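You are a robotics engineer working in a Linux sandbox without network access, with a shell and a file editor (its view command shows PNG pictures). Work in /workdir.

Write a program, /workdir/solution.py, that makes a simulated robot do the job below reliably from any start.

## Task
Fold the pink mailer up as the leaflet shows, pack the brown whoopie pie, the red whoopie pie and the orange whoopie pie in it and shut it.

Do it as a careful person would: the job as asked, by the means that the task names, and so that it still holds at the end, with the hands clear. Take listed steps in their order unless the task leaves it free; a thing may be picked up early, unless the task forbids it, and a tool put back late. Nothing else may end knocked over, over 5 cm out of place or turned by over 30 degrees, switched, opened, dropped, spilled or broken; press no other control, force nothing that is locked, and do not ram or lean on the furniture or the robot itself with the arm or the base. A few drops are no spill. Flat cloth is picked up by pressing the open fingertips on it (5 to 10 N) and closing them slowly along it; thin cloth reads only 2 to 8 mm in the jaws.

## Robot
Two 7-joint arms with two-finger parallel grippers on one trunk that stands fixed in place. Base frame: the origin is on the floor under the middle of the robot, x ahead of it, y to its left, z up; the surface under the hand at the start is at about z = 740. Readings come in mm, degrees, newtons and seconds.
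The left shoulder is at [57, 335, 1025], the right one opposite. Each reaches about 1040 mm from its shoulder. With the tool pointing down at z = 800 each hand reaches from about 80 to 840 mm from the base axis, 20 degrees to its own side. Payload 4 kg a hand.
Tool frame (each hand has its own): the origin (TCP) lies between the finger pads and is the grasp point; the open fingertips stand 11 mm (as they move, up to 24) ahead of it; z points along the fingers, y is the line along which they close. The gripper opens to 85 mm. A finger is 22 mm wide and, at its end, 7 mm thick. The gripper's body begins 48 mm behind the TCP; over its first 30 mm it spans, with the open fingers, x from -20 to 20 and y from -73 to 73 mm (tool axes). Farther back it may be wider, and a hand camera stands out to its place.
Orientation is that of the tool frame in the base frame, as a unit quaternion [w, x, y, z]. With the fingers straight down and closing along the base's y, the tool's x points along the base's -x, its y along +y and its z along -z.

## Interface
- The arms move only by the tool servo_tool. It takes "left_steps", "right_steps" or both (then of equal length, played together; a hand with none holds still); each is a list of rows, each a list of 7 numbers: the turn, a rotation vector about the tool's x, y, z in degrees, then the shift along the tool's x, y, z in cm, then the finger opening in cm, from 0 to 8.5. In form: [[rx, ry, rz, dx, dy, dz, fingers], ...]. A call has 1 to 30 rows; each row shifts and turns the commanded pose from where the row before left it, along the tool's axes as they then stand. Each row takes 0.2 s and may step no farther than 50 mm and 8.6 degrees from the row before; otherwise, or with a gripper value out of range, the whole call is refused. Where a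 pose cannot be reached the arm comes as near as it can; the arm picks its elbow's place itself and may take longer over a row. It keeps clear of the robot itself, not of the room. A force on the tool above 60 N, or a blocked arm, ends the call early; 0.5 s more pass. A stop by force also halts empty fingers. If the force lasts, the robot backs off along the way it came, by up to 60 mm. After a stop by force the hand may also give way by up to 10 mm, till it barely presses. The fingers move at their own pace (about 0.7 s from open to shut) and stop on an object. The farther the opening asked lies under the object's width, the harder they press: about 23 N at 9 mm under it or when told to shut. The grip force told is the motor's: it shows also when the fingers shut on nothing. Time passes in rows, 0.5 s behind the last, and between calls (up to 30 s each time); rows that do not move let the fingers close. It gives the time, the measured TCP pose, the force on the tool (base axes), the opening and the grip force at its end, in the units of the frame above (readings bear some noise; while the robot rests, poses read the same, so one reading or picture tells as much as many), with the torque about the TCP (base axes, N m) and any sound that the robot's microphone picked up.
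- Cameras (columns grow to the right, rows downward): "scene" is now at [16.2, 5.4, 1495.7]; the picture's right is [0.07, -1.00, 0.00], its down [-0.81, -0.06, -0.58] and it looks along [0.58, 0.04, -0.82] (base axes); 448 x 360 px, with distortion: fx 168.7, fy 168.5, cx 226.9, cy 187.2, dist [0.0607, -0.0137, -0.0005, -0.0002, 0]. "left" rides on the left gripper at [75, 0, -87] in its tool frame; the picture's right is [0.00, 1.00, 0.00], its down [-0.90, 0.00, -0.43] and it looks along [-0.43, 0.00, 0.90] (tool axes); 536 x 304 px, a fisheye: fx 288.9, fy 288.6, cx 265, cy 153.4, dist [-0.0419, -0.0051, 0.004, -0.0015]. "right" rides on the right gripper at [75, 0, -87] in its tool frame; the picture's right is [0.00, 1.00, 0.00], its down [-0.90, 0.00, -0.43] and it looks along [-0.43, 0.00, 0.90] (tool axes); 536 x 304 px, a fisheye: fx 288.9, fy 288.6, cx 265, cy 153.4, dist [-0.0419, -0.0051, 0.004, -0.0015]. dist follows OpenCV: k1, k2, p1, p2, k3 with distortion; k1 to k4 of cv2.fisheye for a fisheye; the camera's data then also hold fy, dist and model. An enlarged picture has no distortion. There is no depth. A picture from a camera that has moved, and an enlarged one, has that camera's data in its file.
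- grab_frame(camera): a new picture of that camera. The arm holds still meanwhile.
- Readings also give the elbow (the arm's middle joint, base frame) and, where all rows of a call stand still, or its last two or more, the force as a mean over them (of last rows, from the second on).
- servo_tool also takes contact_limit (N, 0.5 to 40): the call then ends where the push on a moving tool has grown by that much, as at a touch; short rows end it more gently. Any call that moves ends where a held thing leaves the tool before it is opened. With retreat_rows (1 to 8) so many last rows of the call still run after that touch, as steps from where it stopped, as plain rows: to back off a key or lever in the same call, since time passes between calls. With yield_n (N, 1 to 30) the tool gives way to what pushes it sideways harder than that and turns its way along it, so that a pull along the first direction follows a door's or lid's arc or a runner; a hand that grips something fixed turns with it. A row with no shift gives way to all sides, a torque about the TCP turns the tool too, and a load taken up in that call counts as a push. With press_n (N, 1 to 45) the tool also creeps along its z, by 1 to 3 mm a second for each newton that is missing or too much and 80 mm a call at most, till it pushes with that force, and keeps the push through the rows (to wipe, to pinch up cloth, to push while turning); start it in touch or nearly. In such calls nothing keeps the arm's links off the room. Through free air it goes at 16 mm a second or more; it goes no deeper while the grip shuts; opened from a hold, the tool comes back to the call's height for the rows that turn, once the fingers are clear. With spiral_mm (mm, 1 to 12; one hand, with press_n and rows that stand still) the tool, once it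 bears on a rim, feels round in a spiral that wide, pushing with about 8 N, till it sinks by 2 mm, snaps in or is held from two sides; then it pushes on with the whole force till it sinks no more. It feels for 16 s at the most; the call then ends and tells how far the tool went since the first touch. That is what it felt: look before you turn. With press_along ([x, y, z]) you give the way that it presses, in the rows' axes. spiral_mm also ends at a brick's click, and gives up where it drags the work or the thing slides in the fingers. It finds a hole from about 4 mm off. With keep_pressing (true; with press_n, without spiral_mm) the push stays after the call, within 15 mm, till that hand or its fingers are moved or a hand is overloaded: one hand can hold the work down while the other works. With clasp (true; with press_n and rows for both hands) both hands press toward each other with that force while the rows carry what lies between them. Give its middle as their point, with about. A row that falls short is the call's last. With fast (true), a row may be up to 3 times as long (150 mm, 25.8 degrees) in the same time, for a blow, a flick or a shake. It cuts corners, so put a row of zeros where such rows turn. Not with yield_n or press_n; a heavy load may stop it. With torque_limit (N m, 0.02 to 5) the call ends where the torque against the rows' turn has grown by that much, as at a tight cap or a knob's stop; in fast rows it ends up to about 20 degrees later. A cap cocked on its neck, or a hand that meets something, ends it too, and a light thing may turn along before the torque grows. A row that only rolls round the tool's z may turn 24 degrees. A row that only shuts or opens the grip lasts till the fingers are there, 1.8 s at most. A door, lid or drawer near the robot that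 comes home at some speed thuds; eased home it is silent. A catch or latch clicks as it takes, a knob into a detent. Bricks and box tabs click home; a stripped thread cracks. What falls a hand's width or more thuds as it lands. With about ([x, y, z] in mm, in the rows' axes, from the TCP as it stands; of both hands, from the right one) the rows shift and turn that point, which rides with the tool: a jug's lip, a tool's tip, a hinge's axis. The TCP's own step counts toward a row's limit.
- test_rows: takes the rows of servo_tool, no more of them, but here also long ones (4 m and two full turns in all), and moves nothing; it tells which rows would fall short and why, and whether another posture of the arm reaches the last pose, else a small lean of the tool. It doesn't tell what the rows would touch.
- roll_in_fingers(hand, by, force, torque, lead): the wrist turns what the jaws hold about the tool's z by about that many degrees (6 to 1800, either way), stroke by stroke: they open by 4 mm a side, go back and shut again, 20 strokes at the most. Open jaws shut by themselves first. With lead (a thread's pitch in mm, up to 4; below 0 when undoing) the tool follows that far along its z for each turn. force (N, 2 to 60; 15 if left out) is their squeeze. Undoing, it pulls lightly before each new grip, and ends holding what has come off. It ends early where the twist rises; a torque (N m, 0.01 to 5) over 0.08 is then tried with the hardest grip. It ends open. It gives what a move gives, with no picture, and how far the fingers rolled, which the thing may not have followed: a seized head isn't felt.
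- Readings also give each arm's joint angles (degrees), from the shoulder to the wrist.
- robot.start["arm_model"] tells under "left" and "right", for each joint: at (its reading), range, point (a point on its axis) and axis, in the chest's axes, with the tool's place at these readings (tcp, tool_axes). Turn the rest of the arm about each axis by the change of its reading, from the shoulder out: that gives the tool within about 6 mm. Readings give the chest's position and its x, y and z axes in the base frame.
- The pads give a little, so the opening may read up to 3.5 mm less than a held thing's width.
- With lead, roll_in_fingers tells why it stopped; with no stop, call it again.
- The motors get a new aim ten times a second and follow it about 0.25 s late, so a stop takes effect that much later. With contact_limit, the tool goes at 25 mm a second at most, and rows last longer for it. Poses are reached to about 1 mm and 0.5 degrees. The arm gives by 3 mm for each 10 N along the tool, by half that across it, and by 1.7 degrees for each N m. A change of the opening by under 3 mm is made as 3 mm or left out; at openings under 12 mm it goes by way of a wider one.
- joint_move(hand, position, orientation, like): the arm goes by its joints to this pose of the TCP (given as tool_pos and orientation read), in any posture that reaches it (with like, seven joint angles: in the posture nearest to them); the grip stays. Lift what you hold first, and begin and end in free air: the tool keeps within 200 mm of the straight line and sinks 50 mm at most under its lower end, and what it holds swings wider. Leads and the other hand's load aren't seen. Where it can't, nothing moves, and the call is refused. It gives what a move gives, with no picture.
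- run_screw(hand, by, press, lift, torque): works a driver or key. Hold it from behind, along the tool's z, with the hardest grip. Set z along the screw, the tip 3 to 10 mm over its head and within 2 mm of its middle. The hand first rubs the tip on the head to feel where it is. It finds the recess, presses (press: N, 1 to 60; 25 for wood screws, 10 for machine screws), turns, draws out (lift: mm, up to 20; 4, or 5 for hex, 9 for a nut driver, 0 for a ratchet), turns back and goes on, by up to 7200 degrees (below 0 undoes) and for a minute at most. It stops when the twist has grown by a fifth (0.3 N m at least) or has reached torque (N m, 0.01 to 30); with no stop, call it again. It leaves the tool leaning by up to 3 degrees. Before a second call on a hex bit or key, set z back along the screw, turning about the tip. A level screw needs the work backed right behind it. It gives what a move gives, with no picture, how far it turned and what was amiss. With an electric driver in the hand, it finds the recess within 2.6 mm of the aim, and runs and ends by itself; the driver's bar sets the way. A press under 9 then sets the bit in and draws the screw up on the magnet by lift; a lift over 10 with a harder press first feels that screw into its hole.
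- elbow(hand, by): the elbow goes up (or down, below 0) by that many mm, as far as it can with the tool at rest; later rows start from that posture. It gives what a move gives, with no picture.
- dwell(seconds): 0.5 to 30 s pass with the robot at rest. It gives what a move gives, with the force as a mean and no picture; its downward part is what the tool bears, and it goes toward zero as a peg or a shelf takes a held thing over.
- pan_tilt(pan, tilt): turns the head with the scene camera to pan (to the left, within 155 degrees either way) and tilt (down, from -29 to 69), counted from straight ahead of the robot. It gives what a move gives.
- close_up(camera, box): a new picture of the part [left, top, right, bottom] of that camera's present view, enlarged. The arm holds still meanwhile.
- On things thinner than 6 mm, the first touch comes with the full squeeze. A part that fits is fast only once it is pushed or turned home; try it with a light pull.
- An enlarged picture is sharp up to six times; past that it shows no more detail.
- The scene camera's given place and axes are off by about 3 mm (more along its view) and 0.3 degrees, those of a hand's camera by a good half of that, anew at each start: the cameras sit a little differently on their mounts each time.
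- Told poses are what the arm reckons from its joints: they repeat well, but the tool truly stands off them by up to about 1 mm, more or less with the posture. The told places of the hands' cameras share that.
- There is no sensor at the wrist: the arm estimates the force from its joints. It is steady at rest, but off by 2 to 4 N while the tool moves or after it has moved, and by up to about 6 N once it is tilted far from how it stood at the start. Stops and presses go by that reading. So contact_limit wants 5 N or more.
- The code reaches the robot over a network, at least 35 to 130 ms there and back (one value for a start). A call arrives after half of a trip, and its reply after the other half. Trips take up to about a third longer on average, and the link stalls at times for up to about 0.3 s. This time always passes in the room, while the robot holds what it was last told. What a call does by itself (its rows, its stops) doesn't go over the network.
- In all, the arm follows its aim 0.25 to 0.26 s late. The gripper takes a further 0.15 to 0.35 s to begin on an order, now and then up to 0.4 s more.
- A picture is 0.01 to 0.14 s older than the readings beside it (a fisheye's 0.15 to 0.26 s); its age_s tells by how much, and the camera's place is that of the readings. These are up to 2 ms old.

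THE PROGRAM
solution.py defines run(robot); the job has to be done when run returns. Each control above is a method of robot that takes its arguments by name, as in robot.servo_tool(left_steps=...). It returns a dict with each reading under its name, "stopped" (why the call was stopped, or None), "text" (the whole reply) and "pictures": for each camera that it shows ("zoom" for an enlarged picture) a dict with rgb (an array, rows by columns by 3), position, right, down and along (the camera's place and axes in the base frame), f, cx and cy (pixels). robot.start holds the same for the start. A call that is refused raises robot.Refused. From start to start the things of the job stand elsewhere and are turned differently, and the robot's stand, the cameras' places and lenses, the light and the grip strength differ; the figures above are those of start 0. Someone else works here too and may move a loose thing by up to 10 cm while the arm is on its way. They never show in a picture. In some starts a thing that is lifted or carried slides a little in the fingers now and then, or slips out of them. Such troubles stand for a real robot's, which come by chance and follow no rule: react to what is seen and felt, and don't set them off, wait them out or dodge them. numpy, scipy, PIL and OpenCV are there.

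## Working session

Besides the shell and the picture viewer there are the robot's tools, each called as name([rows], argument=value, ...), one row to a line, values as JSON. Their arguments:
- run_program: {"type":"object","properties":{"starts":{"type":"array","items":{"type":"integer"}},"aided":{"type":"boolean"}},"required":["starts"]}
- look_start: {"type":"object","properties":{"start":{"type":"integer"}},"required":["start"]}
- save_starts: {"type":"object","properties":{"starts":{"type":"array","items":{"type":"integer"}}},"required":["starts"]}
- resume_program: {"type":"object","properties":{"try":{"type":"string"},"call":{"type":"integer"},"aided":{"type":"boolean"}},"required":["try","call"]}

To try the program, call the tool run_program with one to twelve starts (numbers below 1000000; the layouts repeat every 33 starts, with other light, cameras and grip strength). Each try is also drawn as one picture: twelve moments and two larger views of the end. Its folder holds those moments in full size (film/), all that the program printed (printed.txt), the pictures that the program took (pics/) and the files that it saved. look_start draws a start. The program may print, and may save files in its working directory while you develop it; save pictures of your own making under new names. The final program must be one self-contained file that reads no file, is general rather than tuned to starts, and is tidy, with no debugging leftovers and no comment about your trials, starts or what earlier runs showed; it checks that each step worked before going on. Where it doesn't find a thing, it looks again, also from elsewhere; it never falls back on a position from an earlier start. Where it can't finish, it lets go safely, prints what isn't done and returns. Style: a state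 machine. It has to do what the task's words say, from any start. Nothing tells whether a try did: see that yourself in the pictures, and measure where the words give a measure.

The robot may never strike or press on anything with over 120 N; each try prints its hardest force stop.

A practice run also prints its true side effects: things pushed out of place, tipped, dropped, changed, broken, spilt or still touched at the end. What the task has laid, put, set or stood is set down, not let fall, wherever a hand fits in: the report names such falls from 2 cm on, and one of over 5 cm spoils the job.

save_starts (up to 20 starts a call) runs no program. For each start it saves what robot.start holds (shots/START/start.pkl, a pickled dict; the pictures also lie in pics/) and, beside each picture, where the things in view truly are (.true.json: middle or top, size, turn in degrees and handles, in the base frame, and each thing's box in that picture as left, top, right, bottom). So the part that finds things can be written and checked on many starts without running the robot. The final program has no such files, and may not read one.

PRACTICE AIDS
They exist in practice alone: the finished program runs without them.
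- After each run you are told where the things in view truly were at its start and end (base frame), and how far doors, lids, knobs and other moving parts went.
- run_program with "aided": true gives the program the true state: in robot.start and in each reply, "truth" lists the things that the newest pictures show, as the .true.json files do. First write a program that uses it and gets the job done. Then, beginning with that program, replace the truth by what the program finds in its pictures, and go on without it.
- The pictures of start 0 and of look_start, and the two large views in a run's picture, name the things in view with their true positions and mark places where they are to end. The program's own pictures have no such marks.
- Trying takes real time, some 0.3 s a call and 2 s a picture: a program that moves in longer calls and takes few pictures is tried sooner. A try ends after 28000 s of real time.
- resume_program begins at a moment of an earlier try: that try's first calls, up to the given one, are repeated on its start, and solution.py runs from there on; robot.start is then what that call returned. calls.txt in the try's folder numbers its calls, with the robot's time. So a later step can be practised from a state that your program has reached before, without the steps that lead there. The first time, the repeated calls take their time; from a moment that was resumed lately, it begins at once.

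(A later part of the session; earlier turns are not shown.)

View /workdir/view/a.png

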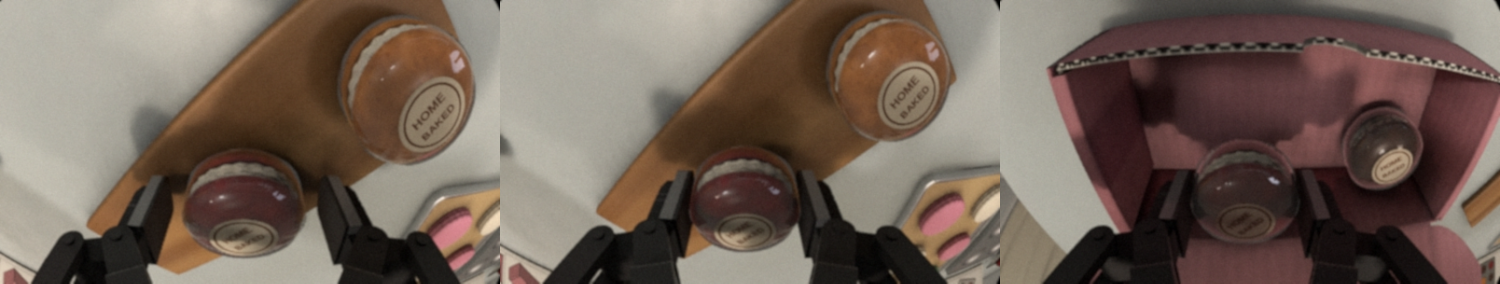

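```bash
cd /workdir; wc -l src/*.py; cat src/a_head.py src/b_model.py src/c_vision.py
```

```text
   53 src/a_head.py
  150 src/b_model.py
  231 src/c_vision.py
  106 src/d_table.py
   75 src/d_z_pies.py
  192 src/e_arms.py
   28 src/f_eyes.py
  494 src/g_work.py
  259 src/h_job.py
 1588 total
"""Fold the pink mailer, pack the three whoopie pies in it and shut it.

The program is a state machine (see Job.STATES). Every state first looks at the mailer, then works on
it with one hand while the other holds it, and then checks what came of it.

Units are mm, degrees, newtons and seconds. The mailer's frame has its origin on the table under the
middle of the floor panel, X to its right, Y toward the lid and Z up.
"""
import cv2
import numpy as np
from scipy.spatial.transform import Rotation

LEFT, RIGHT = "left", "right"
HANDS = (LEFT, RIGHT)
SIDE = {LEFT: -1, RIGHT: 1}
OTHER = {LEFT: RIGHT, RIGHT: LEFT}
TABLE_HEIGHT = 740.0


class Trouble(Exception):
    """A step did not come out as it should."""


def vec(*values):
    return np.array(values, float)


def sin(degrees):
    return np.sin(np.radians(degrees))


def cos(degrees):
    return np.cos(np.radians(degrees))


def unit(v):
    return v / (np.linalg.norm(v, axis=-1, keepdims=True) + 1e-12)


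def wrap(degrees):
    return (degrees + 180) % 360 - 180


def rotation(vector):
    """Matrix of a rotation vector given in degrees."""
    return cv2.Rodrigues(np.radians(np.asarray(vector, float)))[0]


def turn_z(degrees):
    return rotation((0, 0, degrees))


EX, EY, EZ = np.eye(3)


# ---------------------------------------------------------------------------------------------------
# The mailer: flat panels joined by creases
# ---------------------------------------------------------------------------------------------------

HALF_CARD = 1.5


def arc_points(centre, radius, angles):
    return [(centre[0] + radius * cos(a), centre[1] + radius * sin(a)) for a in angles]


def die_line():
    """Each panel's parent and outline in the flat blank. The crease runs from the last point to the first."""
    flap = [(87.5, 209)] + arc_points((67.5, 240.7), 20, range(0, 91, 30))
    notch = arc_points((0, -109.5), 11, range(0, 181, 30))
    panels = {
        "floor": (None, [(-103.3, -51.5), (103.3, -51.5), (103.3, 51.5), (-103.3, 51.5)]),
        "front": ("floor", [(100, -51.5), (100, -109.5), *notch, (-100, -109.5), (-100, -51.5)]),
        "back": ("floor", [(100, 51.5), (100, 109.7), (-100, 109.7), (-100, 51.5)]),
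        "lid": ("back", [(92.5, 109.7), (92.5, 209), (-92.5, 209), (-92.5, 109.7)]),
        "flap": ("lid", flap + [(-x, y) for x, y in flap[::-1]]),
    }
    ear = [(100, 55), (147.5, 55), (147.5, 91.5), (121, 106.3), (100, 107.7)]
    for hand in HANDS:
        halves = {
            "outer": ("floor", [(103.3, -53), (161.3, -53), (161.3, 53), (103.3, 53)]),
            "top": (hand + " outer", [(161.3, -49), (168, -49), (168, 49), (161.3, 49)]),
            "inner": (hand + " top", [(168, -49), (224.7, -46), (224.7, -9), (227, -9), (227, 9), (224.7, 9),
                                      (224.7, 46), (168, 49)]),
            "front ear": ("front", [(x, -y) for x, y in ear]),
            "back ear": ("back", ear),
            "wing": ("lid", [(92, 112), (106, 116), (118, 124), (130, 137), (141, 156), (141, 185), (92, 203)]),
        }
        for name, (parent, outline) in halves.items():
            panels[hand + " " + name] = (parent, [(SIDE[hand] * x, y) for x, y in outline])
    return {name: (parent, np.array(outline, float)) for name, (parent, outline) in panels.items()}


class Pattern:
    """The blank's panels, with points along their cut edges and creases."""

    CORNER = vec(-240, -120)
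    SPACING = 6.0

    def __init__(self):
        panels = die_line()
        self.names = list(panels)
        self.parent = [parent and self.names.index(parent) for parent, _ in panels.values()]
        self.outline = [outline for _, outline in panels.values()]
        self.masks = np.zeros((len(panels), 400, 480), np.uint8)
        self.pivot, self.axis = [], []
        for mask, outline in zip(self.masks, self.outline):
            cv2.fillPoly(mask, [np.round((outline - self.CORNER) * 8).astype(np.int32)], 1, shift=3)
            axis = unit(vec(*(outline[0] - outline[-1]), 0))
            away = vec(*(outline.mean(0) - outline[0]), 0)
            self.pivot.append(vec(*outline[0], HALF_CARD))
            self.axis.append(axis * np.sign(np.cross(axis, away)[2]))
        rows = [row for k in range(len(panels)) for row in self.border(k)]
        self.panel, self.point, self.outward, self.creased = (np.array(column) for column in zip(*rows))
        self.along = np.cross(EZ, self.outward)

    def border(self, k):
        """Points round panel k, leaving out those on the creases of the panels that hang on it."""
        outline = self.outline[k]
        sense = np.sign(cv2.contourArea(outline.astype(np.float32), oriented=True))
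        children = [j for j, parent in enumerate(self.parent) if parent == k]
        for i, (a, b) in enumerate(zip(outline, np.roll(outline, -1, 0))):
            outward = sense * np.cross(unit(vec(*(b - a), 0)), EZ)
            creased = k > 0 and i == len(outline) - 1
            count = int(np.linalg.norm(b - a) / self.SPACING + 0.3)
            for share in (np.arange(count) + 0.5) / max(count, 1):
                point = vec(*(a + share * (b - a)), HALF_CARD)
                if not any(self.covers(j, point + reach * outward) for j in children for reach in (1, 3)):
                    yield k, point, outward, creased

    def covers(self, k, points):
        cell = np.clip(np.round(points[..., :2] - self.CORNER), 0, (479, 399)).astype(int)
        return self.masks[k][cell[..., 1], cell[..., 0]] > 0

    def family(self, name):
        """Numbers of a panel and of all that hang on it."""
        members = [self.names.index(name)]
        for k, parent in enumerate(self.parent):
            if parent in members:
                members.append(k)
        return members


PATTERN = Pattern()


class Mailer:
    """Where the mailer stands and how far each crease is folded."""

    def __init__(self, x, y, yaw, z, folds=None):
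        self.x, self.y, self.yaw, self.z = x, y, yaw, z
        self.folds = dict.fromkeys(PATTERN.names[1:], 0.0) if folds is None else dict(folds)

    def moved(self, x, y, yaw):
        return Mailer(x, y, yaw, self.z, self.folds)

    def changed(self, steps):
        """A copy with steps added to x, y, yaw or folds."""
        copy = self.moved(self.x + steps.get("x", 0), self.y + steps.get("y", 0), self.yaw + steps.get("yaw", 0))
        for name in steps.keys() & copy.folds.keys():
            copy.folds[name] += steps[name]
        return copy

    @property
    def origin(self):
        return vec(self.x, self.y, self.z)

    @property
    def axes(self):
        return turn_z(self.yaw)

    def world(self, points):
        return self.origin + np.asarray(points, float) @ self.axes.T

    def local(self, points):
        return (np.asarray(points, float) - self.origin) @ self.axes

    def frames(self):
        """Rotations and shifts that take each panel from the flat blank to the base frame."""
        turns, shifts = [self.axes], [self.origin]
        for k, name in enumerate(PATTERN.names[1:], 1):
            fold, pivot, parent = rotation(PATTERN.axis[k] * self.folds[name]), PATTERN.pivot[k], PATTERN.parent[k]
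            turns.append(turns[parent] @ fold)
            shifts.append(turns[parent] @ (pivot - fold @ pivot) + shifts[parent])
        return np.array(turns), np.array(shifts)

    def place(self, panels, points):
        """Base-frame places of points of the flat blank."""
        turns, shifts = self.frames()
        return np.einsum("nij,nj->ni", turns[panels], points) + shifts[panels]

    def first_hit(self, eye, targets, skip=None):
        """Distance from the eye to the first panel on the way through each target."""
        rays = unit(targets - eye)
        nearest = np.full(len(rays), np.inf)
        for k, (turn, shift) in enumerate(zip(*self.frames())):
            start, ways = (eye - shift) @ turn, rays @ turn
            reach = (HALF_CARD - start[2]) / (ways[:, 2] + 1e-9)
            hit = (reach > 0) & PATTERN.covers(k, start + reach[:, None] * ways)
            if skip is not None:
                hit &= skip != k
            nearest = np.where(hit, np.minimum(nearest, reach), nearest)
        return nearest


# ---------------------------------------------------------------------------------------------------
# Pictures, and fitting the mailer to them
# ---------------------------------------------------------------------------------------------------

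PINK = 0.22  # (red + blue) / 2 over green, less one, of the card once the table is made grey


def table_colour(rgb):
    """The commonest bright, nearly grey colour of a picture."""
    pixels = cv2.blur(rgb.astype(np.float32), (5, 5))[::2, ::2].reshape(-1, 3) + 1
    tint = np.log(pixels[:, (0, 2)] / pixels[:, 1:2])
    usable = (pixels[:, 1] > 0.6 * np.percentile(pixels[:, 1], 95)) & (np.abs(tint).max(1) < 0.25)
    if usable.sum() < 100:
        return vec(180, 180, 180)
    pixels, tint = pixels[usable], tint[usable]
    counts, reds, blues = np.histogram2d(*tint.T, bins=50, range=[(-0.25, 0.25)] * 2)
    i, j = np.unravel_index(cv2.GaussianBlur(counts, (0, 0), 1.2).argmax(), counts.shape)
    return np.median(pixels[np.abs(tint - (reds[i], blues[j])).max(1) < 0.04], axis=0)


class Camera:
    """What is learnt of a camera: its colour cast and how it sits on its mount."""

    def __init__(self, name):
        self.name = name
        self.grey = None
        self.error = np.zeros(6)  # shift (mm) and turn (degrees) in the camera's own axes
        self.doubt = vec(3, 3, 5, 0.3, 0.3, 0.3) * (1 if name == "scene" else 0.6)


class View:
    """One picture with its camera's place."""

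    def __init__(self, picture, camera):
        if camera.grey is None:
            camera.grey = table_colour(picture["rgb"])
        self.camera, self.picture = camera, picture
        self.rgb = (picture["rgb"] / camera.grey).astype(np.float32)
        self.size = vec(*self.rgb.shape[1::-1])
        self.focal = vec(picture["f"], picture.get("fy", picture["f"]))
        self.centre = vec(picture["cx"], picture["cy"]) - 0.5
        self.told_axes = np.column_stack([picture[key] for key in ("right", "down", "along")])
        smooth = cv2.GaussianBlur(self.rgb, (0, 0), 0.7)
        self.magenta = (smooth[..., 0] + smooth[..., 2]) / 2 - smooth[..., 1]
        self.green = smooth[..., 1] + 0.04
        self.pinkness = self.magenta / self.green / PINK

    @property
    def eye(self):
        return self.picture["position"] + self.told_axes @ self.camera.error[:3]

    @property
    def axes(self):
        return self.told_axes @ rotation(self.camera.error[3:])

    def distort(self, q):
        """Picture coordinates, over the focal length, of directions in the camera's axes."""
        model, k = self.picture.get("model"), self.picture.get("dist")
        if model == "fisheye":
            radius = np.linalg.norm(q[..., :2], axis=-1, keepdims=True) + 1e-9
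            angle = np.minimum(np.arctan2(radius, q[..., 2:]), 1.5)
            return q[..., :2] / radius * angle * np.polyval([*k[::-1], 1], angle ** 2)
        flat = q[..., :2] / np.maximum(q[..., 2:], 1e-3)
        if model != "radial":
            return flat
        a, b = flat[..., 0], flat[..., 1]
        square = np.minimum(a * a + b * b, 4)
        gain = np.polyval([k[4], k[1], k[0], 1], square)
        return np.stack([a * gain + 2 * k[2] * a * b + k[3] * (square + 2 * a * a),
                         b * gain + k[2] * (square + 2 * b * b) + 2 * k[3] * a * b], -1)

    def project(self, points):
        return self.distort((points - self.eye) @ self.axes) * self.focal + self.centre

    def rays(self, pixels):
        """Base-frame directions through pixels."""
        wanted = (np.asarray(pixels, float) - self.centre) / self.focal
        guess = wanted.copy()
        for _ in range(12):
            radius = np.linalg.norm(guess, axis=-1, keepdims=True) + 1e-9
            depth = radius / np.tan(radius) if self.picture.get("model") == "fisheye" else np.ones_like(radius)
            q = np.concatenate([guess, depth], -1)
            guess = guess + 0.9 * (wanted - self.distort(q))
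        return unit(q) @ self.axes.T

    def on_level(self, pixels, height):
        rays = self.rays(pixels)
        return self.eye + rays * (height - self.eye[2]) / np.minimum(rays[..., 2:], -1e-3)

    def shows(self, pixels, margin=3):
        return ((pixels > margin) & (pixels < self.size - 1 - margin)).all(-1)

    @staticmethod
    def sample(layer, pixels):
        flat = pixels.reshape(-1, 2).astype(np.float32)
        padded = np.zeros((-(-max(len(flat), 1) // 1024) * 1024, 2), np.float32)
        padded[:len(flat)] = np.clip(flat, -1e4, 1e4)
        values = cv2.remap(layer, padded.reshape(-1, 1024, 2), None, cv2.INTER_LINEAR)
        return values.reshape(-1, *layer.shape[2:])[:len(flat)].reshape(pixels.shape[:-1] + layer.shape[2:])


class Edges:
    """The points of the mailer at which a view should show pink on one side only."""

    def __init__(self, view, mailer, panels=None):
        chosen = np.ones(len(PATTERN.panel), bool) if panels is None else np.isin(PATTERN.panel, panels)
        panel, creased = PATTERN.panel[chosen], PATTERN.creased[chosen]
        turns, eye = mailer.frames()[0][panel], view.eye
        middle = mailer.place(panel, PATTERN.point[chosen])
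        outward, along = (np.einsum("nij,nj->ni", turns, v[chosen]) for v in (PATTERN.outward, PATTERN.along))
        sight, normal = unit(eye - middle), turns[:, :, 2]
        across = unit(np.cross(along, sight))
        across *= np.sign((across * outward).sum(1))[:, None]
        facing = (normal * sight).sum(1)
        offset = HALF_CARD * np.where(creased[:, None], across, np.sign(facing)[:, None] * normal)
        place = middle + offset
        distance = np.linalg.norm(place - eye, axis=1)
        pixel = view.project(place)
        band = ~creased & ((outward * sight).sum(1) > 0.55)  # the corrugated cut edge is turned to the camera
        clear = np.isinf(mailer.first_hit(eye, place + 2 * across))
        clear &= np.isinf(mailer.first_hit(eye, place + 4 * across))
        valid = view.shows(pixel) & (np.abs(facing) > 0.15) & (band | clear)
        for shift in (-3, 2.5):
            valid &= mailer.first_hit(eye, place + shift * across, panel) > distance - 3
        self.view, self.panel = view, panel[valid]
        self.point = (PATTERN.point[chosen] + np.einsum("nij,ni->nj", turns, offset))[valid]
        self.pixel = pixel[valid]
        self.tangent = view.project((place + along)[valid]) - self.pixel
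        step = view.project((place + across)[valid]) - self.pixel
        normal = unit(self.tangent[:, ::-1] * (1, -1))
        scale = (normal * step).sum(1)
        self.normal, self.scale = normal * np.sign(scale)[:, None], np.abs(scale)  # scale: pixels per mm

    def measure(self, reach):
        """Look up to reach mm to either side of each point for the end of the pink."""
        view = self.view
        pitch = np.maximum(0.5, self.scale / 3)[:, None]
        half = int(np.ceil(reach * (self.scale[:, None] / pitch).max(initial=1))) + 4
        shifts = np.arange(-half, half + 1) * pitch
        pixels = self.pixel[:, None] + shifts[..., None] * self.normal[:, None]
        lanes = pixels + vec(-2, -1, 0, 1, 2)[:, None, None, None] * self.tangent[:, None]
        magenta, green = (view.sample(layer, lanes).mean(0) for layer in (view.magenta, view.green))
        inside, outside = magenta[:, :-8], np.minimum(magenta[:, 8:], magenta[:, 7:-1])
        fall = magenta[:, 3:-5] - magenta[:, 5:-3]
        gap = shifts[:, 4:-4] / self.scale[:, None]
        good = (inside > 0.45 * PINK * green[:, :-8]) & (outside < 0.5 * inside) & (fall > 0.2 * inside)
        good &= (np.abs(gap) < reach) & view.shows(pixels[:, :-8], 0) & view.shows(pixels[:, 8:], 0)
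        good &= (fall >= np.roll(fall, 1, 1)) & (fall > np.roll(fall, -1, 1))
        best = np.where(good, np.abs(gap), np.inf).argmin(1)
        rows = np.arange(len(best))
        before, peak, after = (fall[rows, np.clip(best + k, 0, fall.shape[1] - 1)] for k in (-1, 0, 1))
        fine = np.clip(0.5 * (before - after) / np.minimum(before - 2 * peak + after, -1e-6), -1, 1)
        self.found = good[rows, best]
        self.seen = self.pixel + (shifts[rows, best + 4] + fine * pitch[:, 0])[:, None] * self.normal
        return self

    def misses(self, mailer):
        """How far outside the model's edges the seen edges lie, in mm."""
        pixel = self.view.project(mailer.place(self.panel, self.point))
        return (((self.seen - pixel) * self.normal).sum(1) / self.scale)[self.found]

    def noise(self):
        return np.hypot(0.45, 0.3 / self.scale[self.found])


def fit(views, mailer, doubts, reaches=(9, 5, 3, 2), panels=None, cameras=()):
    """Adjust the mailer's figures named in doubts, and the cameras' mounts, till its edges match the views.

    Returns the mailer and how uncertain each figure remains.
    """
    names = list(doubts)
    prior = np.concatenate([[doubts[name] for name in names], *(camera.doubt for camera in cameras)])
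    state = np.concatenate([np.zeros(len(names)), *(camera.error for camera in cameras)])

    def apply(values):
        for k, camera in enumerate(cameras):
            camera.error = values[len(names) + 6 * k:][:6].copy()
        return mailer.changed(dict(zip(names, values)))

    def misses(values):
        model = apply(values)
        return np.concatenate([e.misses(model) for e in edges])

    for reach in reaches:
        model = apply(state)
        edges = [Edges(view, model, panels).measure(reach) for view in views]
        noise = np.concatenate([e.noise() for e in edges])
        miss = misses(state)
        slopes = np.column_stack([(miss - misses(state + 0.05 * step)) / 0.05 for step in np.eye(len(state))])
        step = np.zeros(len(state))
        for width in np.geomspace(reach, 0.25 * reach, 6):
            weight = 0.25 / noise ** 2 / (1 + ((miss - slopes @ step) / np.maximum(width, 1.5 * noise)) ** 2) ** 2
            information = slopes.T @ (slopes * weight[:, None]) + np.diag(prior ** -2.0)
            step = np.linalg.solve(information, slopes.T @ (weight * miss) - state / prior ** 2)
        state = state + step
    return apply(state), dict(zip(names, np.sqrt(np.diag(np.linalg.inv(information)))))


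def agreement(views, mailer, panels=None, reach=1.8):
    """How many edge points are seen where the model has them, and how many are in view."""
    edges = [Edges(view, mailer, panels).measure(reach) for view in views]
    return sum(int(e.found.sum()) for e in edges), sum(len(e.found) for e in edges)


def search(view, mailer, span, turn):
    """The place, within span mm and turn degrees of the mailer's, where its shape best covers the pink."""
    pink = cv2.GaussianBlur(np.clip(2 * view.pinkness - 1, -1, 1).astype(np.float32), (0, 0), 1.0)
    pink[view.green < 0.2] *= 0.3
    pink = np.pad(pink[1:-1, 1:-1], 1)
    best = mailer
    for pitch, notch in ((12, 6), (4, 2)):
        frames = best.frames()[0][PATTERN.panel]
        border = best.place(PATTERN.panel, PATTERN.point)
        outward = np.einsum("nij,nj->ni", frames, PATTERN.outward)
        inner, outer = border - 1.2 * pitch * outward, border + 1.2 * pitch * outward
        free = np.isinf(best.first_hit(view.eye, outer))
        inner, outer = (best.local(points[free][::2]) for points in (inner, outer))
        steps = np.arange(-(span // pitch), span // pitch + 1) * pitch
        shifts = np.stack(np.meshgrid(steps, steps, 0), -1).reshape(-1, 1, 3)
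        top, centre = -np.inf, best
        for yaw in centre.yaw + np.arange(-(turn // notch), turn // notch + 1) * notch:
            turned = centre.moved(centre.x, centre.y, yaw)
            inside, outside = (view.sample(pink, view.project(turned.world(points) + shifts))
                               for points in (inner, outer))
            scores = (np.minimum(inside, -outside) + 0.5 * (inside - outside)).mean(1)
            if scores.max() > top:
                top, best = scores.max(), turned.moved(*(turned.origin + shifts[scores.argmax(), 0])[:2], yaw)
        span, turn = 12, 6
    return best
```

```bash
cd /workdir; cat src/d_table.py src/d_z_pies.py src/e_arms.py src/f_eyes.py
```

```text
# ---------------------------------------------------------------------------------------------------
# The table, and where the mailer can go on it
# ---------------------------------------------------------------------------------------------------

BENCH_X, BENCH_Y = 505, -170  # where both hands reach all round the box
BALANCE = vec(0, 52, 0)  # the flat blank's centre of mass


def table_edge(view, height, inward, offsets, stations):
    """The line along which the bright table top ends, as its inward normal and its offset, or None."""
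    best = (0.04, None)
    for angle in np.arange(-8, 8.1, 0.5):
        normal = turn_z(angle) @ inward
        line = offsets[:, None, None] * normal + stations[:, None] * np.cross(EZ, normal) + height * EZ
        pixels = np.array([view.project(line + depth * normal) for depth in (-3, 4, 20)])
        outside, rim, top = np.log(view.sample(view.green, pixels) + 1e-3)
        drop = np.minimum(np.minimum(rim, top) - outside, 0.5) - np.minimum(2 * np.abs(rim - top), 0.5)
        bare = (top > -0.6) & (view.sample(view.pinkness, pixels[1:]).max(0) < 0.4) & view.shows(pixels[0])
        scores = np.where(bare, np.maximum(drop, 0), 0).mean(1)
        if scores.max() > best[0]:
            best = (scores.max(), (normal, offsets[scores.argmax()]))
    return best[1]


class Table:
    """The table seen from above: its near edges and how far each spot lies from what stands on it."""

    CORNER = vec(200, -600)
    CELLS = (220, 260)
    CELL = 4.0

    def __init__(self, view, mailer):
        self.front = table_edge(view, mailer.z, EX, np.arange(260, 620, 1.5), np.arange(-400, 150, 10))
        if self.front is None:
            raise Trouble("the table's front edge is not to be seen")
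        self.right = table_edge(view, mailer.z, EY, np.arange(-580, -200, 2), -self.front[1] - np.arange(20, 440, 8))
        cells = np.stack(np.meshgrid(*map(np.arange, self.CELLS)), -1)
        spots = np.dstack([self.CORNER + self.CELL * cells, np.full(cells.shape[:2], mailer.z)])
        pixels = view.project(spots)
        colour = np.log(cv2.GaussianBlur(view.sample(view.rgb, pixels), (0, 0), 0.8) + 0.05)
        contrast = cv2.morphologyEx(colour, cv2.MORPH_GRADIENT, np.ones((3, 3))).max(-1)
        card = np.isfinite(mailer.first_hit(view.eye, spots.reshape(-1, 3))).reshape(contrast.shape)
        ignored = (cv2.dilate(card.astype(np.uint8), np.ones((7, 7))) > 0) | (self.margin(spots) < 20)
        taken = ((contrast > 0.14) & view.shows(pixels) & ~ignored).astype(np.uint8)
        _, labels, stats, _ = cv2.connectedComponentsWithStats(taken)
        taken &= stats[labels, cv2.CC_STAT_AREA] > 60
        taken = cv2.morphologyEx(taken, cv2.MORPH_CLOSE, cv2.getStructuringElement(cv2.MORPH_ELLIPSE, (15, 15)))
        outside, inside = (cv2.distanceTransform(mask, cv2.DIST_L2, 5) for mask in (1 - taken, taken))
        self.distances = (np.minimum(outside, 100) - inside + 1) * self.CELL

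    def margin(self, points):
        """How far points lie inside the table's edges."""
        return np.min([points @ normal - offset for normal, offset in filter(None, (self.front, self.right))], 0)

    def room(self, points):
        """How far points lie from the nearest thing on the table; below zero within it."""
        cells = (points[..., :2] - self.CORNER) / self.CELL
        return View.sample(self.distances, np.clip(cells, 0, vec(*self.CELLS) - 1))

    def crowding(self, mailer, xs, ys):
        """How deep things reach into a rectangle of the mailer's frame."""
        spots = np.stack(np.meshgrid(np.linspace(*xs, 24), np.linspace(*ys, 24), 0), -1).reshape(-1, 3)
        return max(0.0, -float(self.room(mailer.world(spots)).min()))

    def square_place(self, mailer, inset, y):
        """The mailer with its front to the table's edge and its middle inset mm from it."""
        normal, offset = self.front
        x = (offset + inset - y * normal[1]) / normal[0]
        return mailer.moved(x, y, np.degrees(np.arctan2(normal[1], normal[0])) - 90)

    def bench_inset(self):
        """How far from the edge the box stands once its front wall is up."""
        return max(85, BENCH_X - self.front[1])

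    def folding_place(self, mailer):
        """Where the blank lies with its front wall over the edge and the hands have most room round it."""
        def cost(y):
            first, later = (self.square_place(mailer, inset, y) for inset in (52, self.bench_inset()))
            return (self.crowding(first, (-160, 160), (0, 280)) + self.crowding(first, (-245, 245), (-100, 120))
                    + self.crowding(later, (-225, 225), (-140, 140)) + self.crowding(later, (-160, 160), (0, 200))
                    + self.crowding(later, (-268, 268), (-65, 65))
                    + max(0, -self.margin(first.world((130, 0, 0)))) + 0.1 * abs(y - BENCH_Y))

        return self.square_place(mailer, 52, min(np.arange(-330, -100, 5), key=cost))

    def route(self, start, goal):
        """Places of the flat blank that slide it to a spot with room, turn it there and slide it to the goal."""
        first, last = (vec(*mailer.world(BALANCE)[:2], mailer.yaw) for mailer in (start, goal))
        rim = (PATTERN.point[~PATTERN.creased][::4] - BALANCE)[:, :2] @ (1, 1j)
        spots = np.stack(np.meshgrid(np.arange(-40, 241, 20), np.arange(-200, 201, 20)), -1).reshape(-1, 2)
        spots = np.vstack([first[:2], last[:2] + spots])
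        turn = wrap(goal.yaw - start.yaw)
        corners = np.array([(first, (*spot, first[2]), (*spot, first[2] + angle), (*last[:2], first[2] + angle))
                            for spot in spots for angle in (turn, turn - 360 * np.sign(turn))])
        lengths = np.linalg.norm(np.diff(corners, axis=1) * (1, 1, 3), axis=2)
        places = np.linspace(corners[:, :-1], corners[:, 1:], 24, axis=2)
        points = (places[..., :2] @ (1, 1j))[..., None] + np.exp(1j * np.radians(places[..., 2:])) * rim
        squeeze = np.maximum(0, 25 - self.room(np.stack([points.real, points.imag], -1))).max(-1)
        margin = self.margin(places * (1, 1, 0))
        risk = squeeze ** 2 + np.maximum(0, 85 - margin) ** 2 + np.maximum(0, 180 - margin)
        best = ((40 + risk).mean(2) * lengths).sum(1).argmin()
        legs = zip(corners[best], corners[best, 1:], lengths[best])
        way = np.vstack([first] + [np.linspace(a, b, int(length / 6) + 2)[1:] for a, b, length in legs if length])
        return [start.moved(*(vec(x, y, 0) - turn_z(yaw) @ BALANCE)[:2], yaw) for x, y, yaw in way]


# ---------------------------------------------------------------------------------------------------
# The pies: each has a round, pale sticker with a dark ring on its top
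# ---------------------------------------------------------------------------------------------------

PIE_RADIUS = 26.5
BOARD_HEIGHT = 10.0
STICKER_HEIGHT = 35.5
STICKER_RADIUS = 14.5
RING_RADIUS = 11.5
PIE_TINTS = {"brown": (0.22, -0.07, -0.32), "red": (0.55, 0.0, -0.34), "orange": (0.38, -0.35, -0.2)}


def find_stickers(view, centre, span, cell=1.0):
    """The pale discs on the level of centre and within span mm of it, each with how well it stands out."""
    steps = np.arange(-span - 24, span + 24, cell)
    spots = np.stack(np.meshgrid(steps, steps, 0), -1)[:, :, 0] + centre
    pixels = view.project(spots)
    colour = np.log(view.sample(view.rgb, pixels) + 0.04)
    paleness = 1.5 * colour[..., 2] - 0.5 * colour[..., 0]
    offsets = np.arange(-int(22 / cell), int(22 / cell) + 1) * cell
    plane = offsets + 1j * offsets[:, None]
    disc, dome = abs(plane) < STICKER_RADIUS, (abs(plane) > STICKER_RADIUS + 1) & (abs(plane) < 21)
    sector = np.floor(np.angle(plane) / np.pi * 3) % 6

    def mean(mask):
        return cv2.filter2D(paleness, -1, (mask / mask.sum()).astype(np.float32))

    rim = disc & (abs(plane) > 7)
    contrast = np.min([mean(rim & (sector == k)) - mean(dome & (sector == k)) for k in range(6)], 0)
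    score = np.where(view.shows(pixels) & (mean(disc) > -1), contrast + mean(disc) - mean(dome), 0)
    peaks = (score == cv2.dilate(score, np.ones(disc.shape))) & (contrast > 0.18) & (score > 0.55)
    return list(zip(spots[peaks], score[peaks]))


def pie_tint(view, sticker):
    """The colour of the dome round a sticker, on the side toward the camera: its hue and brightness."""
    near = unit((view.eye - sticker) * (1, 1, 0))
    dome = [sticker + radius * turn_z(angle) @ near - drop * EZ
            for angle in range(-100, 101, 10) for radius, drop in ((20, 2.5), (23, 4.5))]
    red, green, blue = np.log(view.sample(view.rgb, view.project(np.array(dome))) + 0.02).T
    return np.median([red - green, blue - green, 0.3 * green], 1)


def find_pies(view, centre, span, cell=1.0):
    """The stickers on the level of centre and within span mm of it, by the name of the pie's colour."""
    best = dict.fromkeys(PIE_TINTS, (0.0, None))
    for spot, strength in find_stickers(view, centre, span, cell):
        tint = pie_tint(view, spot)
        misfit, name = min((np.linalg.norm(tint - usual), name) for name, usual in PIE_TINTS.items())
        merit = strength * (1 - (misfit / 0.3) ** 2) - 0.4
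        if merit > best[name][0]:
            best[name] = (merit, spot)
    return {name: spot for name, (_, spot) in best.items() if spot is not None}


def measure_sticker(view, guess, span):
    """The middle of the sticker near the guess in a close view, or None. Its ring's size tells how far it is."""
    spokes = np.exp(2j * np.pi * np.arange(40) / 40)
    radii = np.arange(8.25, 15.3, 0.25)
    brightness = np.log(view.green)
    for reach, pitch in ((span, 1.0), (1, 0.2)):
        steps = np.arange(-reach, reach + pitch / 2, pitch)
        shifts = (steps + 1j * steps[:, None]).ravel()
        circles = shifts[:, None, None] + radii[:, None] * spokes
        profile = view.sample(brightness, view.project(guess + np.stack([circles.real, circles.imag, 0 * circles.real], -1)))
        darkness = (np.minimum(profile[:, :-10], profile[:, 10:]) - profile[:, 5:-5]).mean(-1)
        i, j = np.unravel_index(darkness[:, 1:-1].argmax(), darkness[:, 1:-1].shape)
        guess = guess + (shifts[i].real, shifts[i].imag, 0)
    before, peak, after = darkness[i, j:j + 3]
    if peak < 0.1:
        return None
    radius = radii[j + 6] + 0.25 * np.clip(0.5 * (before - after) / min(before - 2 * peak + after, -1e-6), -1, 1)
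    return view.eye + (guess - view.eye) * RING_RADIUS / radius


# ---------------------------------------------------------------------------------------------------
# The arms
#
# A pose is [x, y, z of the fingertips' middle, lean toward x, lean toward y, heading, opening]. The
# lean is the way the hand's body stands off the vertical; the heading is where its camera sits.
# ---------------------------------------------------------------------------------------------------

LOWEST_HEADING = {LEFT: -215, RIGHT: -145}  # from here the wrist can turn once round
WRIST_LENGTH = 309.5
SHORTEST_ARM, LONGEST_ARM = 262.0, 724.0  # from the shoulder to the wrist
SHOULDER_ROOM = 155.0  # how far a wrist keeps from the other arm's shoulder
MOST_ROWS = 30
ELBOW_UP = [-70, 5, -58, 108, 4, 70, 100]


def tip_offset(opening):
    """How far the fingertips stand ahead of the TCP."""
    return np.sqrt(57.5 ** 2 - (opening / 2 - 5.7) ** 2) - 33.2


def swing(lean):
    return rotation((-lean[1], lean[0], 0))


def tool_frame(pose):
    axes = swing(pose[3:5]) @ turn_z(pose[5]) @ np.diag([1.0, -1.0, -1.0])
    return pose[:3] - axes[:, 2] * tip_offset(pose[6]), axes


def wrist(pose):
    position, axes = tool_frame(pose)
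    return position - WRIST_LENGTH * axes[:, 2]


def usable_heading(hand, heading):
    return (heading - LOWEST_HEADING[hand]) % 360 + LOWEST_HEADING[hand]


def pose_of(hand, tip, back, camera_side, opening):
    """The pose whose body lies along back from the fingertips, with the tool's x toward camera_side."""
    lean = unit(back[:2]) * np.degrees(np.arctan2(np.hypot(*back[:2]), back[2]))
    side = swing(lean).T @ camera_side
    return vec(*tip, *lean, usable_heading(hand, np.degrees(np.arctan2(side[1], side[0]))), opening)


def raised(pose, height, opening=None):
    return vec(*pose[:2], pose[2] + height, *pose[3:6], pose[6] if opening is None else opening)


class Arms:
    """Moves the hands along ways of poses and keeps the latest readings."""

    def __init__(self, robot):
        self.robot = robot
        self.reading = robot.start
        self.heard = ""
        chest, axes = vec(*robot.start["chest position"]), np.array(robot.start["chest axes"])
        self.shoulder = {hand: chest + robot.start["arm_model"][hand]["point"][1] @ axes for hand in HANDS}
        self.aim = {}
        for hand in HANDS:
            self.adopt(hand)

    def take(self, reply):
        self.reading = reply
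        self.heard += " ".join(line for line in reply["text"].splitlines() if line.startswith("heard"))
        return reply

    def axes(self, hand):
        w, x, y, z = self.reading[hand + "_orientation"]
        return Rotation.from_quat([x, y, z, w]).as_matrix()

    def opening(self, hand):
        return self.reading[hand + "_width"]

    def tip(self, hand):
        return self.reading[hand + "_tool_pos"] + self.axes(hand)[:, 2] * tip_offset(self.opening(hand))

    def force(self, hand):
        return vec(*self.reading[hand + "_contact_force"])

    def adopt(self, hand):
        """Take the measured pose as the one from which the next rows count."""
        last = self.aim.get(hand)
        opening = min(self.opening(hand), 85) if last is None else last[6]
        axes = self.axes(hand)
        tip = self.reading[hand + "_tool_pos"] + axes[:, 2] * tip_offset(opening)
        pose = pose_of(hand, tip, -axes[:, 2], axes[:, 0], opening)
        if last is not None:
            pose[5] = last[5] + wrap(pose[5] - last[5])
        self.aim[hand] = pose

    def stretch(self, hand, pose):
        return np.linalg.norm(wrist(pose) - self.shoulder[hand])

    def within_reach(self, hand, pose):
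        """The pose, swung about the fingertips as far as the arm's length and the other shoulder ask for."""
        for _ in range(35):
            stretch, axes = self.stretch(hand, pose), tool_frame(pose)[1]
            if np.linalg.norm((wrist(pose) - self.shoulder[OTHER[hand]])[:2]) < SHOULDER_ROOM:
                pivot = SIDE[hand] * unit(np.cross(EY, -axes[:, 2]))
            elif not SHORTEST_ARM <= stretch <= LONGEST_ARM:
                pivot = unit(np.cross(self.shoulder[hand] - pose[:3], axes[:, 2])) * np.sign(stretch - LONGEST_ARM)
            else:
                break
            axes = rotation(pivot) @ axes
            swung = pose_of(hand, pose[:3], -axes[:, 2], axes[:, 0], pose[6])
            swung[5] = pose[5] + wrap(swung[5] - pose[5])
            pose = swung
        return pose

    def subdivide(self, ways, step, turn):
        """The poses of all rows; the hands reach the points of their ways together."""
        poses = {hand: [self.aim[hand]] for hand in ways}
        for k in range(max(len(way) for way in ways.values())):
            legs = {hand: (poses[hand][-1], way[min(k, len(way) - 1)]) for hand, way in ways.items()}
            needs = [1]
            for start, end in legs.values():
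                change = end - start
                needs += [np.linalg.norm(change[:3]) / step, (np.hypot(*change[3:5]) + abs(change[5])) / turn,
                          np.linalg.norm(tool_frame(end)[0] - tool_frame(start)[0]) / 45]
            count = int(np.ceil(max(needs) - 1e-6))
            for hand, (start, end) in legs.items():
                poses[hand] += list(np.linspace(start, end, count + 1)[1:])
        return {hand: way[1:] for hand, way in poses.items()}

    def rows(self, hand, poses):
        rows = []
        position, axes = tool_frame(self.aim[hand])
        for pose in poses:
            next_position, next_axes = tool_frame(pose)
            turn = Rotation.from_matrix(axes.T @ next_axes).as_rotvec(degrees=True)
            rows.append([float(v) for v in (*turn, *(axes.T @ (next_position - position) / 10), pose[6] / 10)])
            position, axes = next_position, next_axes
        return rows

    def move(self, ways, step=45, turn=8, carrying=False, **options):
        """Follow the ways, at most step mm and turn degrees a row. Tells whether the move ended early."""
        poses = self.subdivide({hand: [self.within_reach(hand, pose) for pose in way] for hand, way in ways.items()},
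                               step, turn)
        while any(poses.values()):
            steps = {hand + "_steps": self.rows(hand, way[:MOST_ROWS]) for hand, way in poses.items()}
            reply = self.take(self.robot.servo_tool(**steps, **options))
            for hand, way in poses.items():
                self.aim[hand] = way[:MOST_ROWS][-1]
            short = "out of reach" in reply["text"]
            if short or reply["stopped"] or "press_n" in options:
                for hand in poses:
                    self.adopt(hand)
            if short:
                raise Trouble("a pose is out of reach")
            done = MOST_ROWS
            if reply["stopped"]:
                let_slip = "left the tool" in reply["text"]
                if carrying if let_slip else "contact_limit" in options:
                    return True
                if not let_slip:
                    raise Trouble("a hand met something: " + reply["stopped"])
                done = int(reply["text"].partition("stopped in row ")[2].split()[0].strip(":"))
            poses = {hand: way[done:] for hand, way in poses.items()}
            if reply["stopped"] and any(poses.values()):
                poses = self.subdivide(poses, step, turn)
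        return False

    def travel(self, ways, **options):
        """A move that ends in free air, where the measured pose is the commanded one."""
        ended_early = self.move(ways, **options)
        for hand in ways:
            self.adopt(hand)
        return ended_early

    def touch(self, hand, pose):
        """Go slowly toward the pose till the hand meets something. Returns the fingertips' place, or None."""
        return self.tip(hand) if self.move({hand: [pose]}, step=4, contact_limit=6) else None

    def press_down(self, hand, force):
        """Bear down, and keep doing so till the hand is moved again."""
        down = [float(v) for v in self.axes(hand).T @ -EZ]
        self.move({hand: [self.aim[hand]] * 6}, press_n=force, keep_pressing=True, press_along=down)

    def wait(self, seconds):
        self.take(self.robot.dwell(seconds=seconds))

    def change_posture(self, hand, pose):
        """Go to the pose by the joints, ending with the elbow up."""
        position, axes = tool_frame(pose)
        x, y, z, w = Rotation.from_matrix(axes).as_quat()
        self.take(self.robot.joint_move(hand=hand, position=[float(v) for v in position],
                                        orientation=[float(v) for v in (w, x, y, z)], like=ELBOW_UP))
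        self.aim[hand][5] = pose[5]
        self.adopt(hand)


class Eyes:
    """Takes pictures with the three cameras."""

    def __init__(self, robot):
        self.robot = robot
        self.cameras = {name: Camera(name) for name in ("scene", *HANDS)}
        for hand in HANDS:
            self.cameras[hand].grey = table_colour(robot.start["pictures"][hand]["rgb"])
        self.overview = None

    def turn_head(self, pan, tilt):
        self.robot.pan_tilt(pan=pan, tilt=tilt)
        self.overview = View(self.robot.grab_frame(camera="scene")["pictures"]["scene"], Camera("scene"))

    def from_hand(self, hand):
        return View(self.robot.grab_frame(camera=hand)["pictures"][hand], self.cameras[hand])

    def from_head(self, points):
        """The head camera's picture, enlarged till the points just fit in."""
        pixels = np.clip(self.overview.project(np.asarray(points, float)), 0, self.overview.size - 1)
        box = [int(v) for v in (*pixels.min(0), *pixels.max(0) + 1)]
        return View(self.robot.close_up(camera="scene", box=box)["pictures"]["zoom"], self.cameras["scene"])

    def on_mailer(self, mailer, border=25):
        points = mailer.place(PATTERN.panel, PATTERN.point)
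        return self.from_head(np.vstack([points + (dx, dy, 0) for dx in (-border, border) for dy in (-border, border)]))
```

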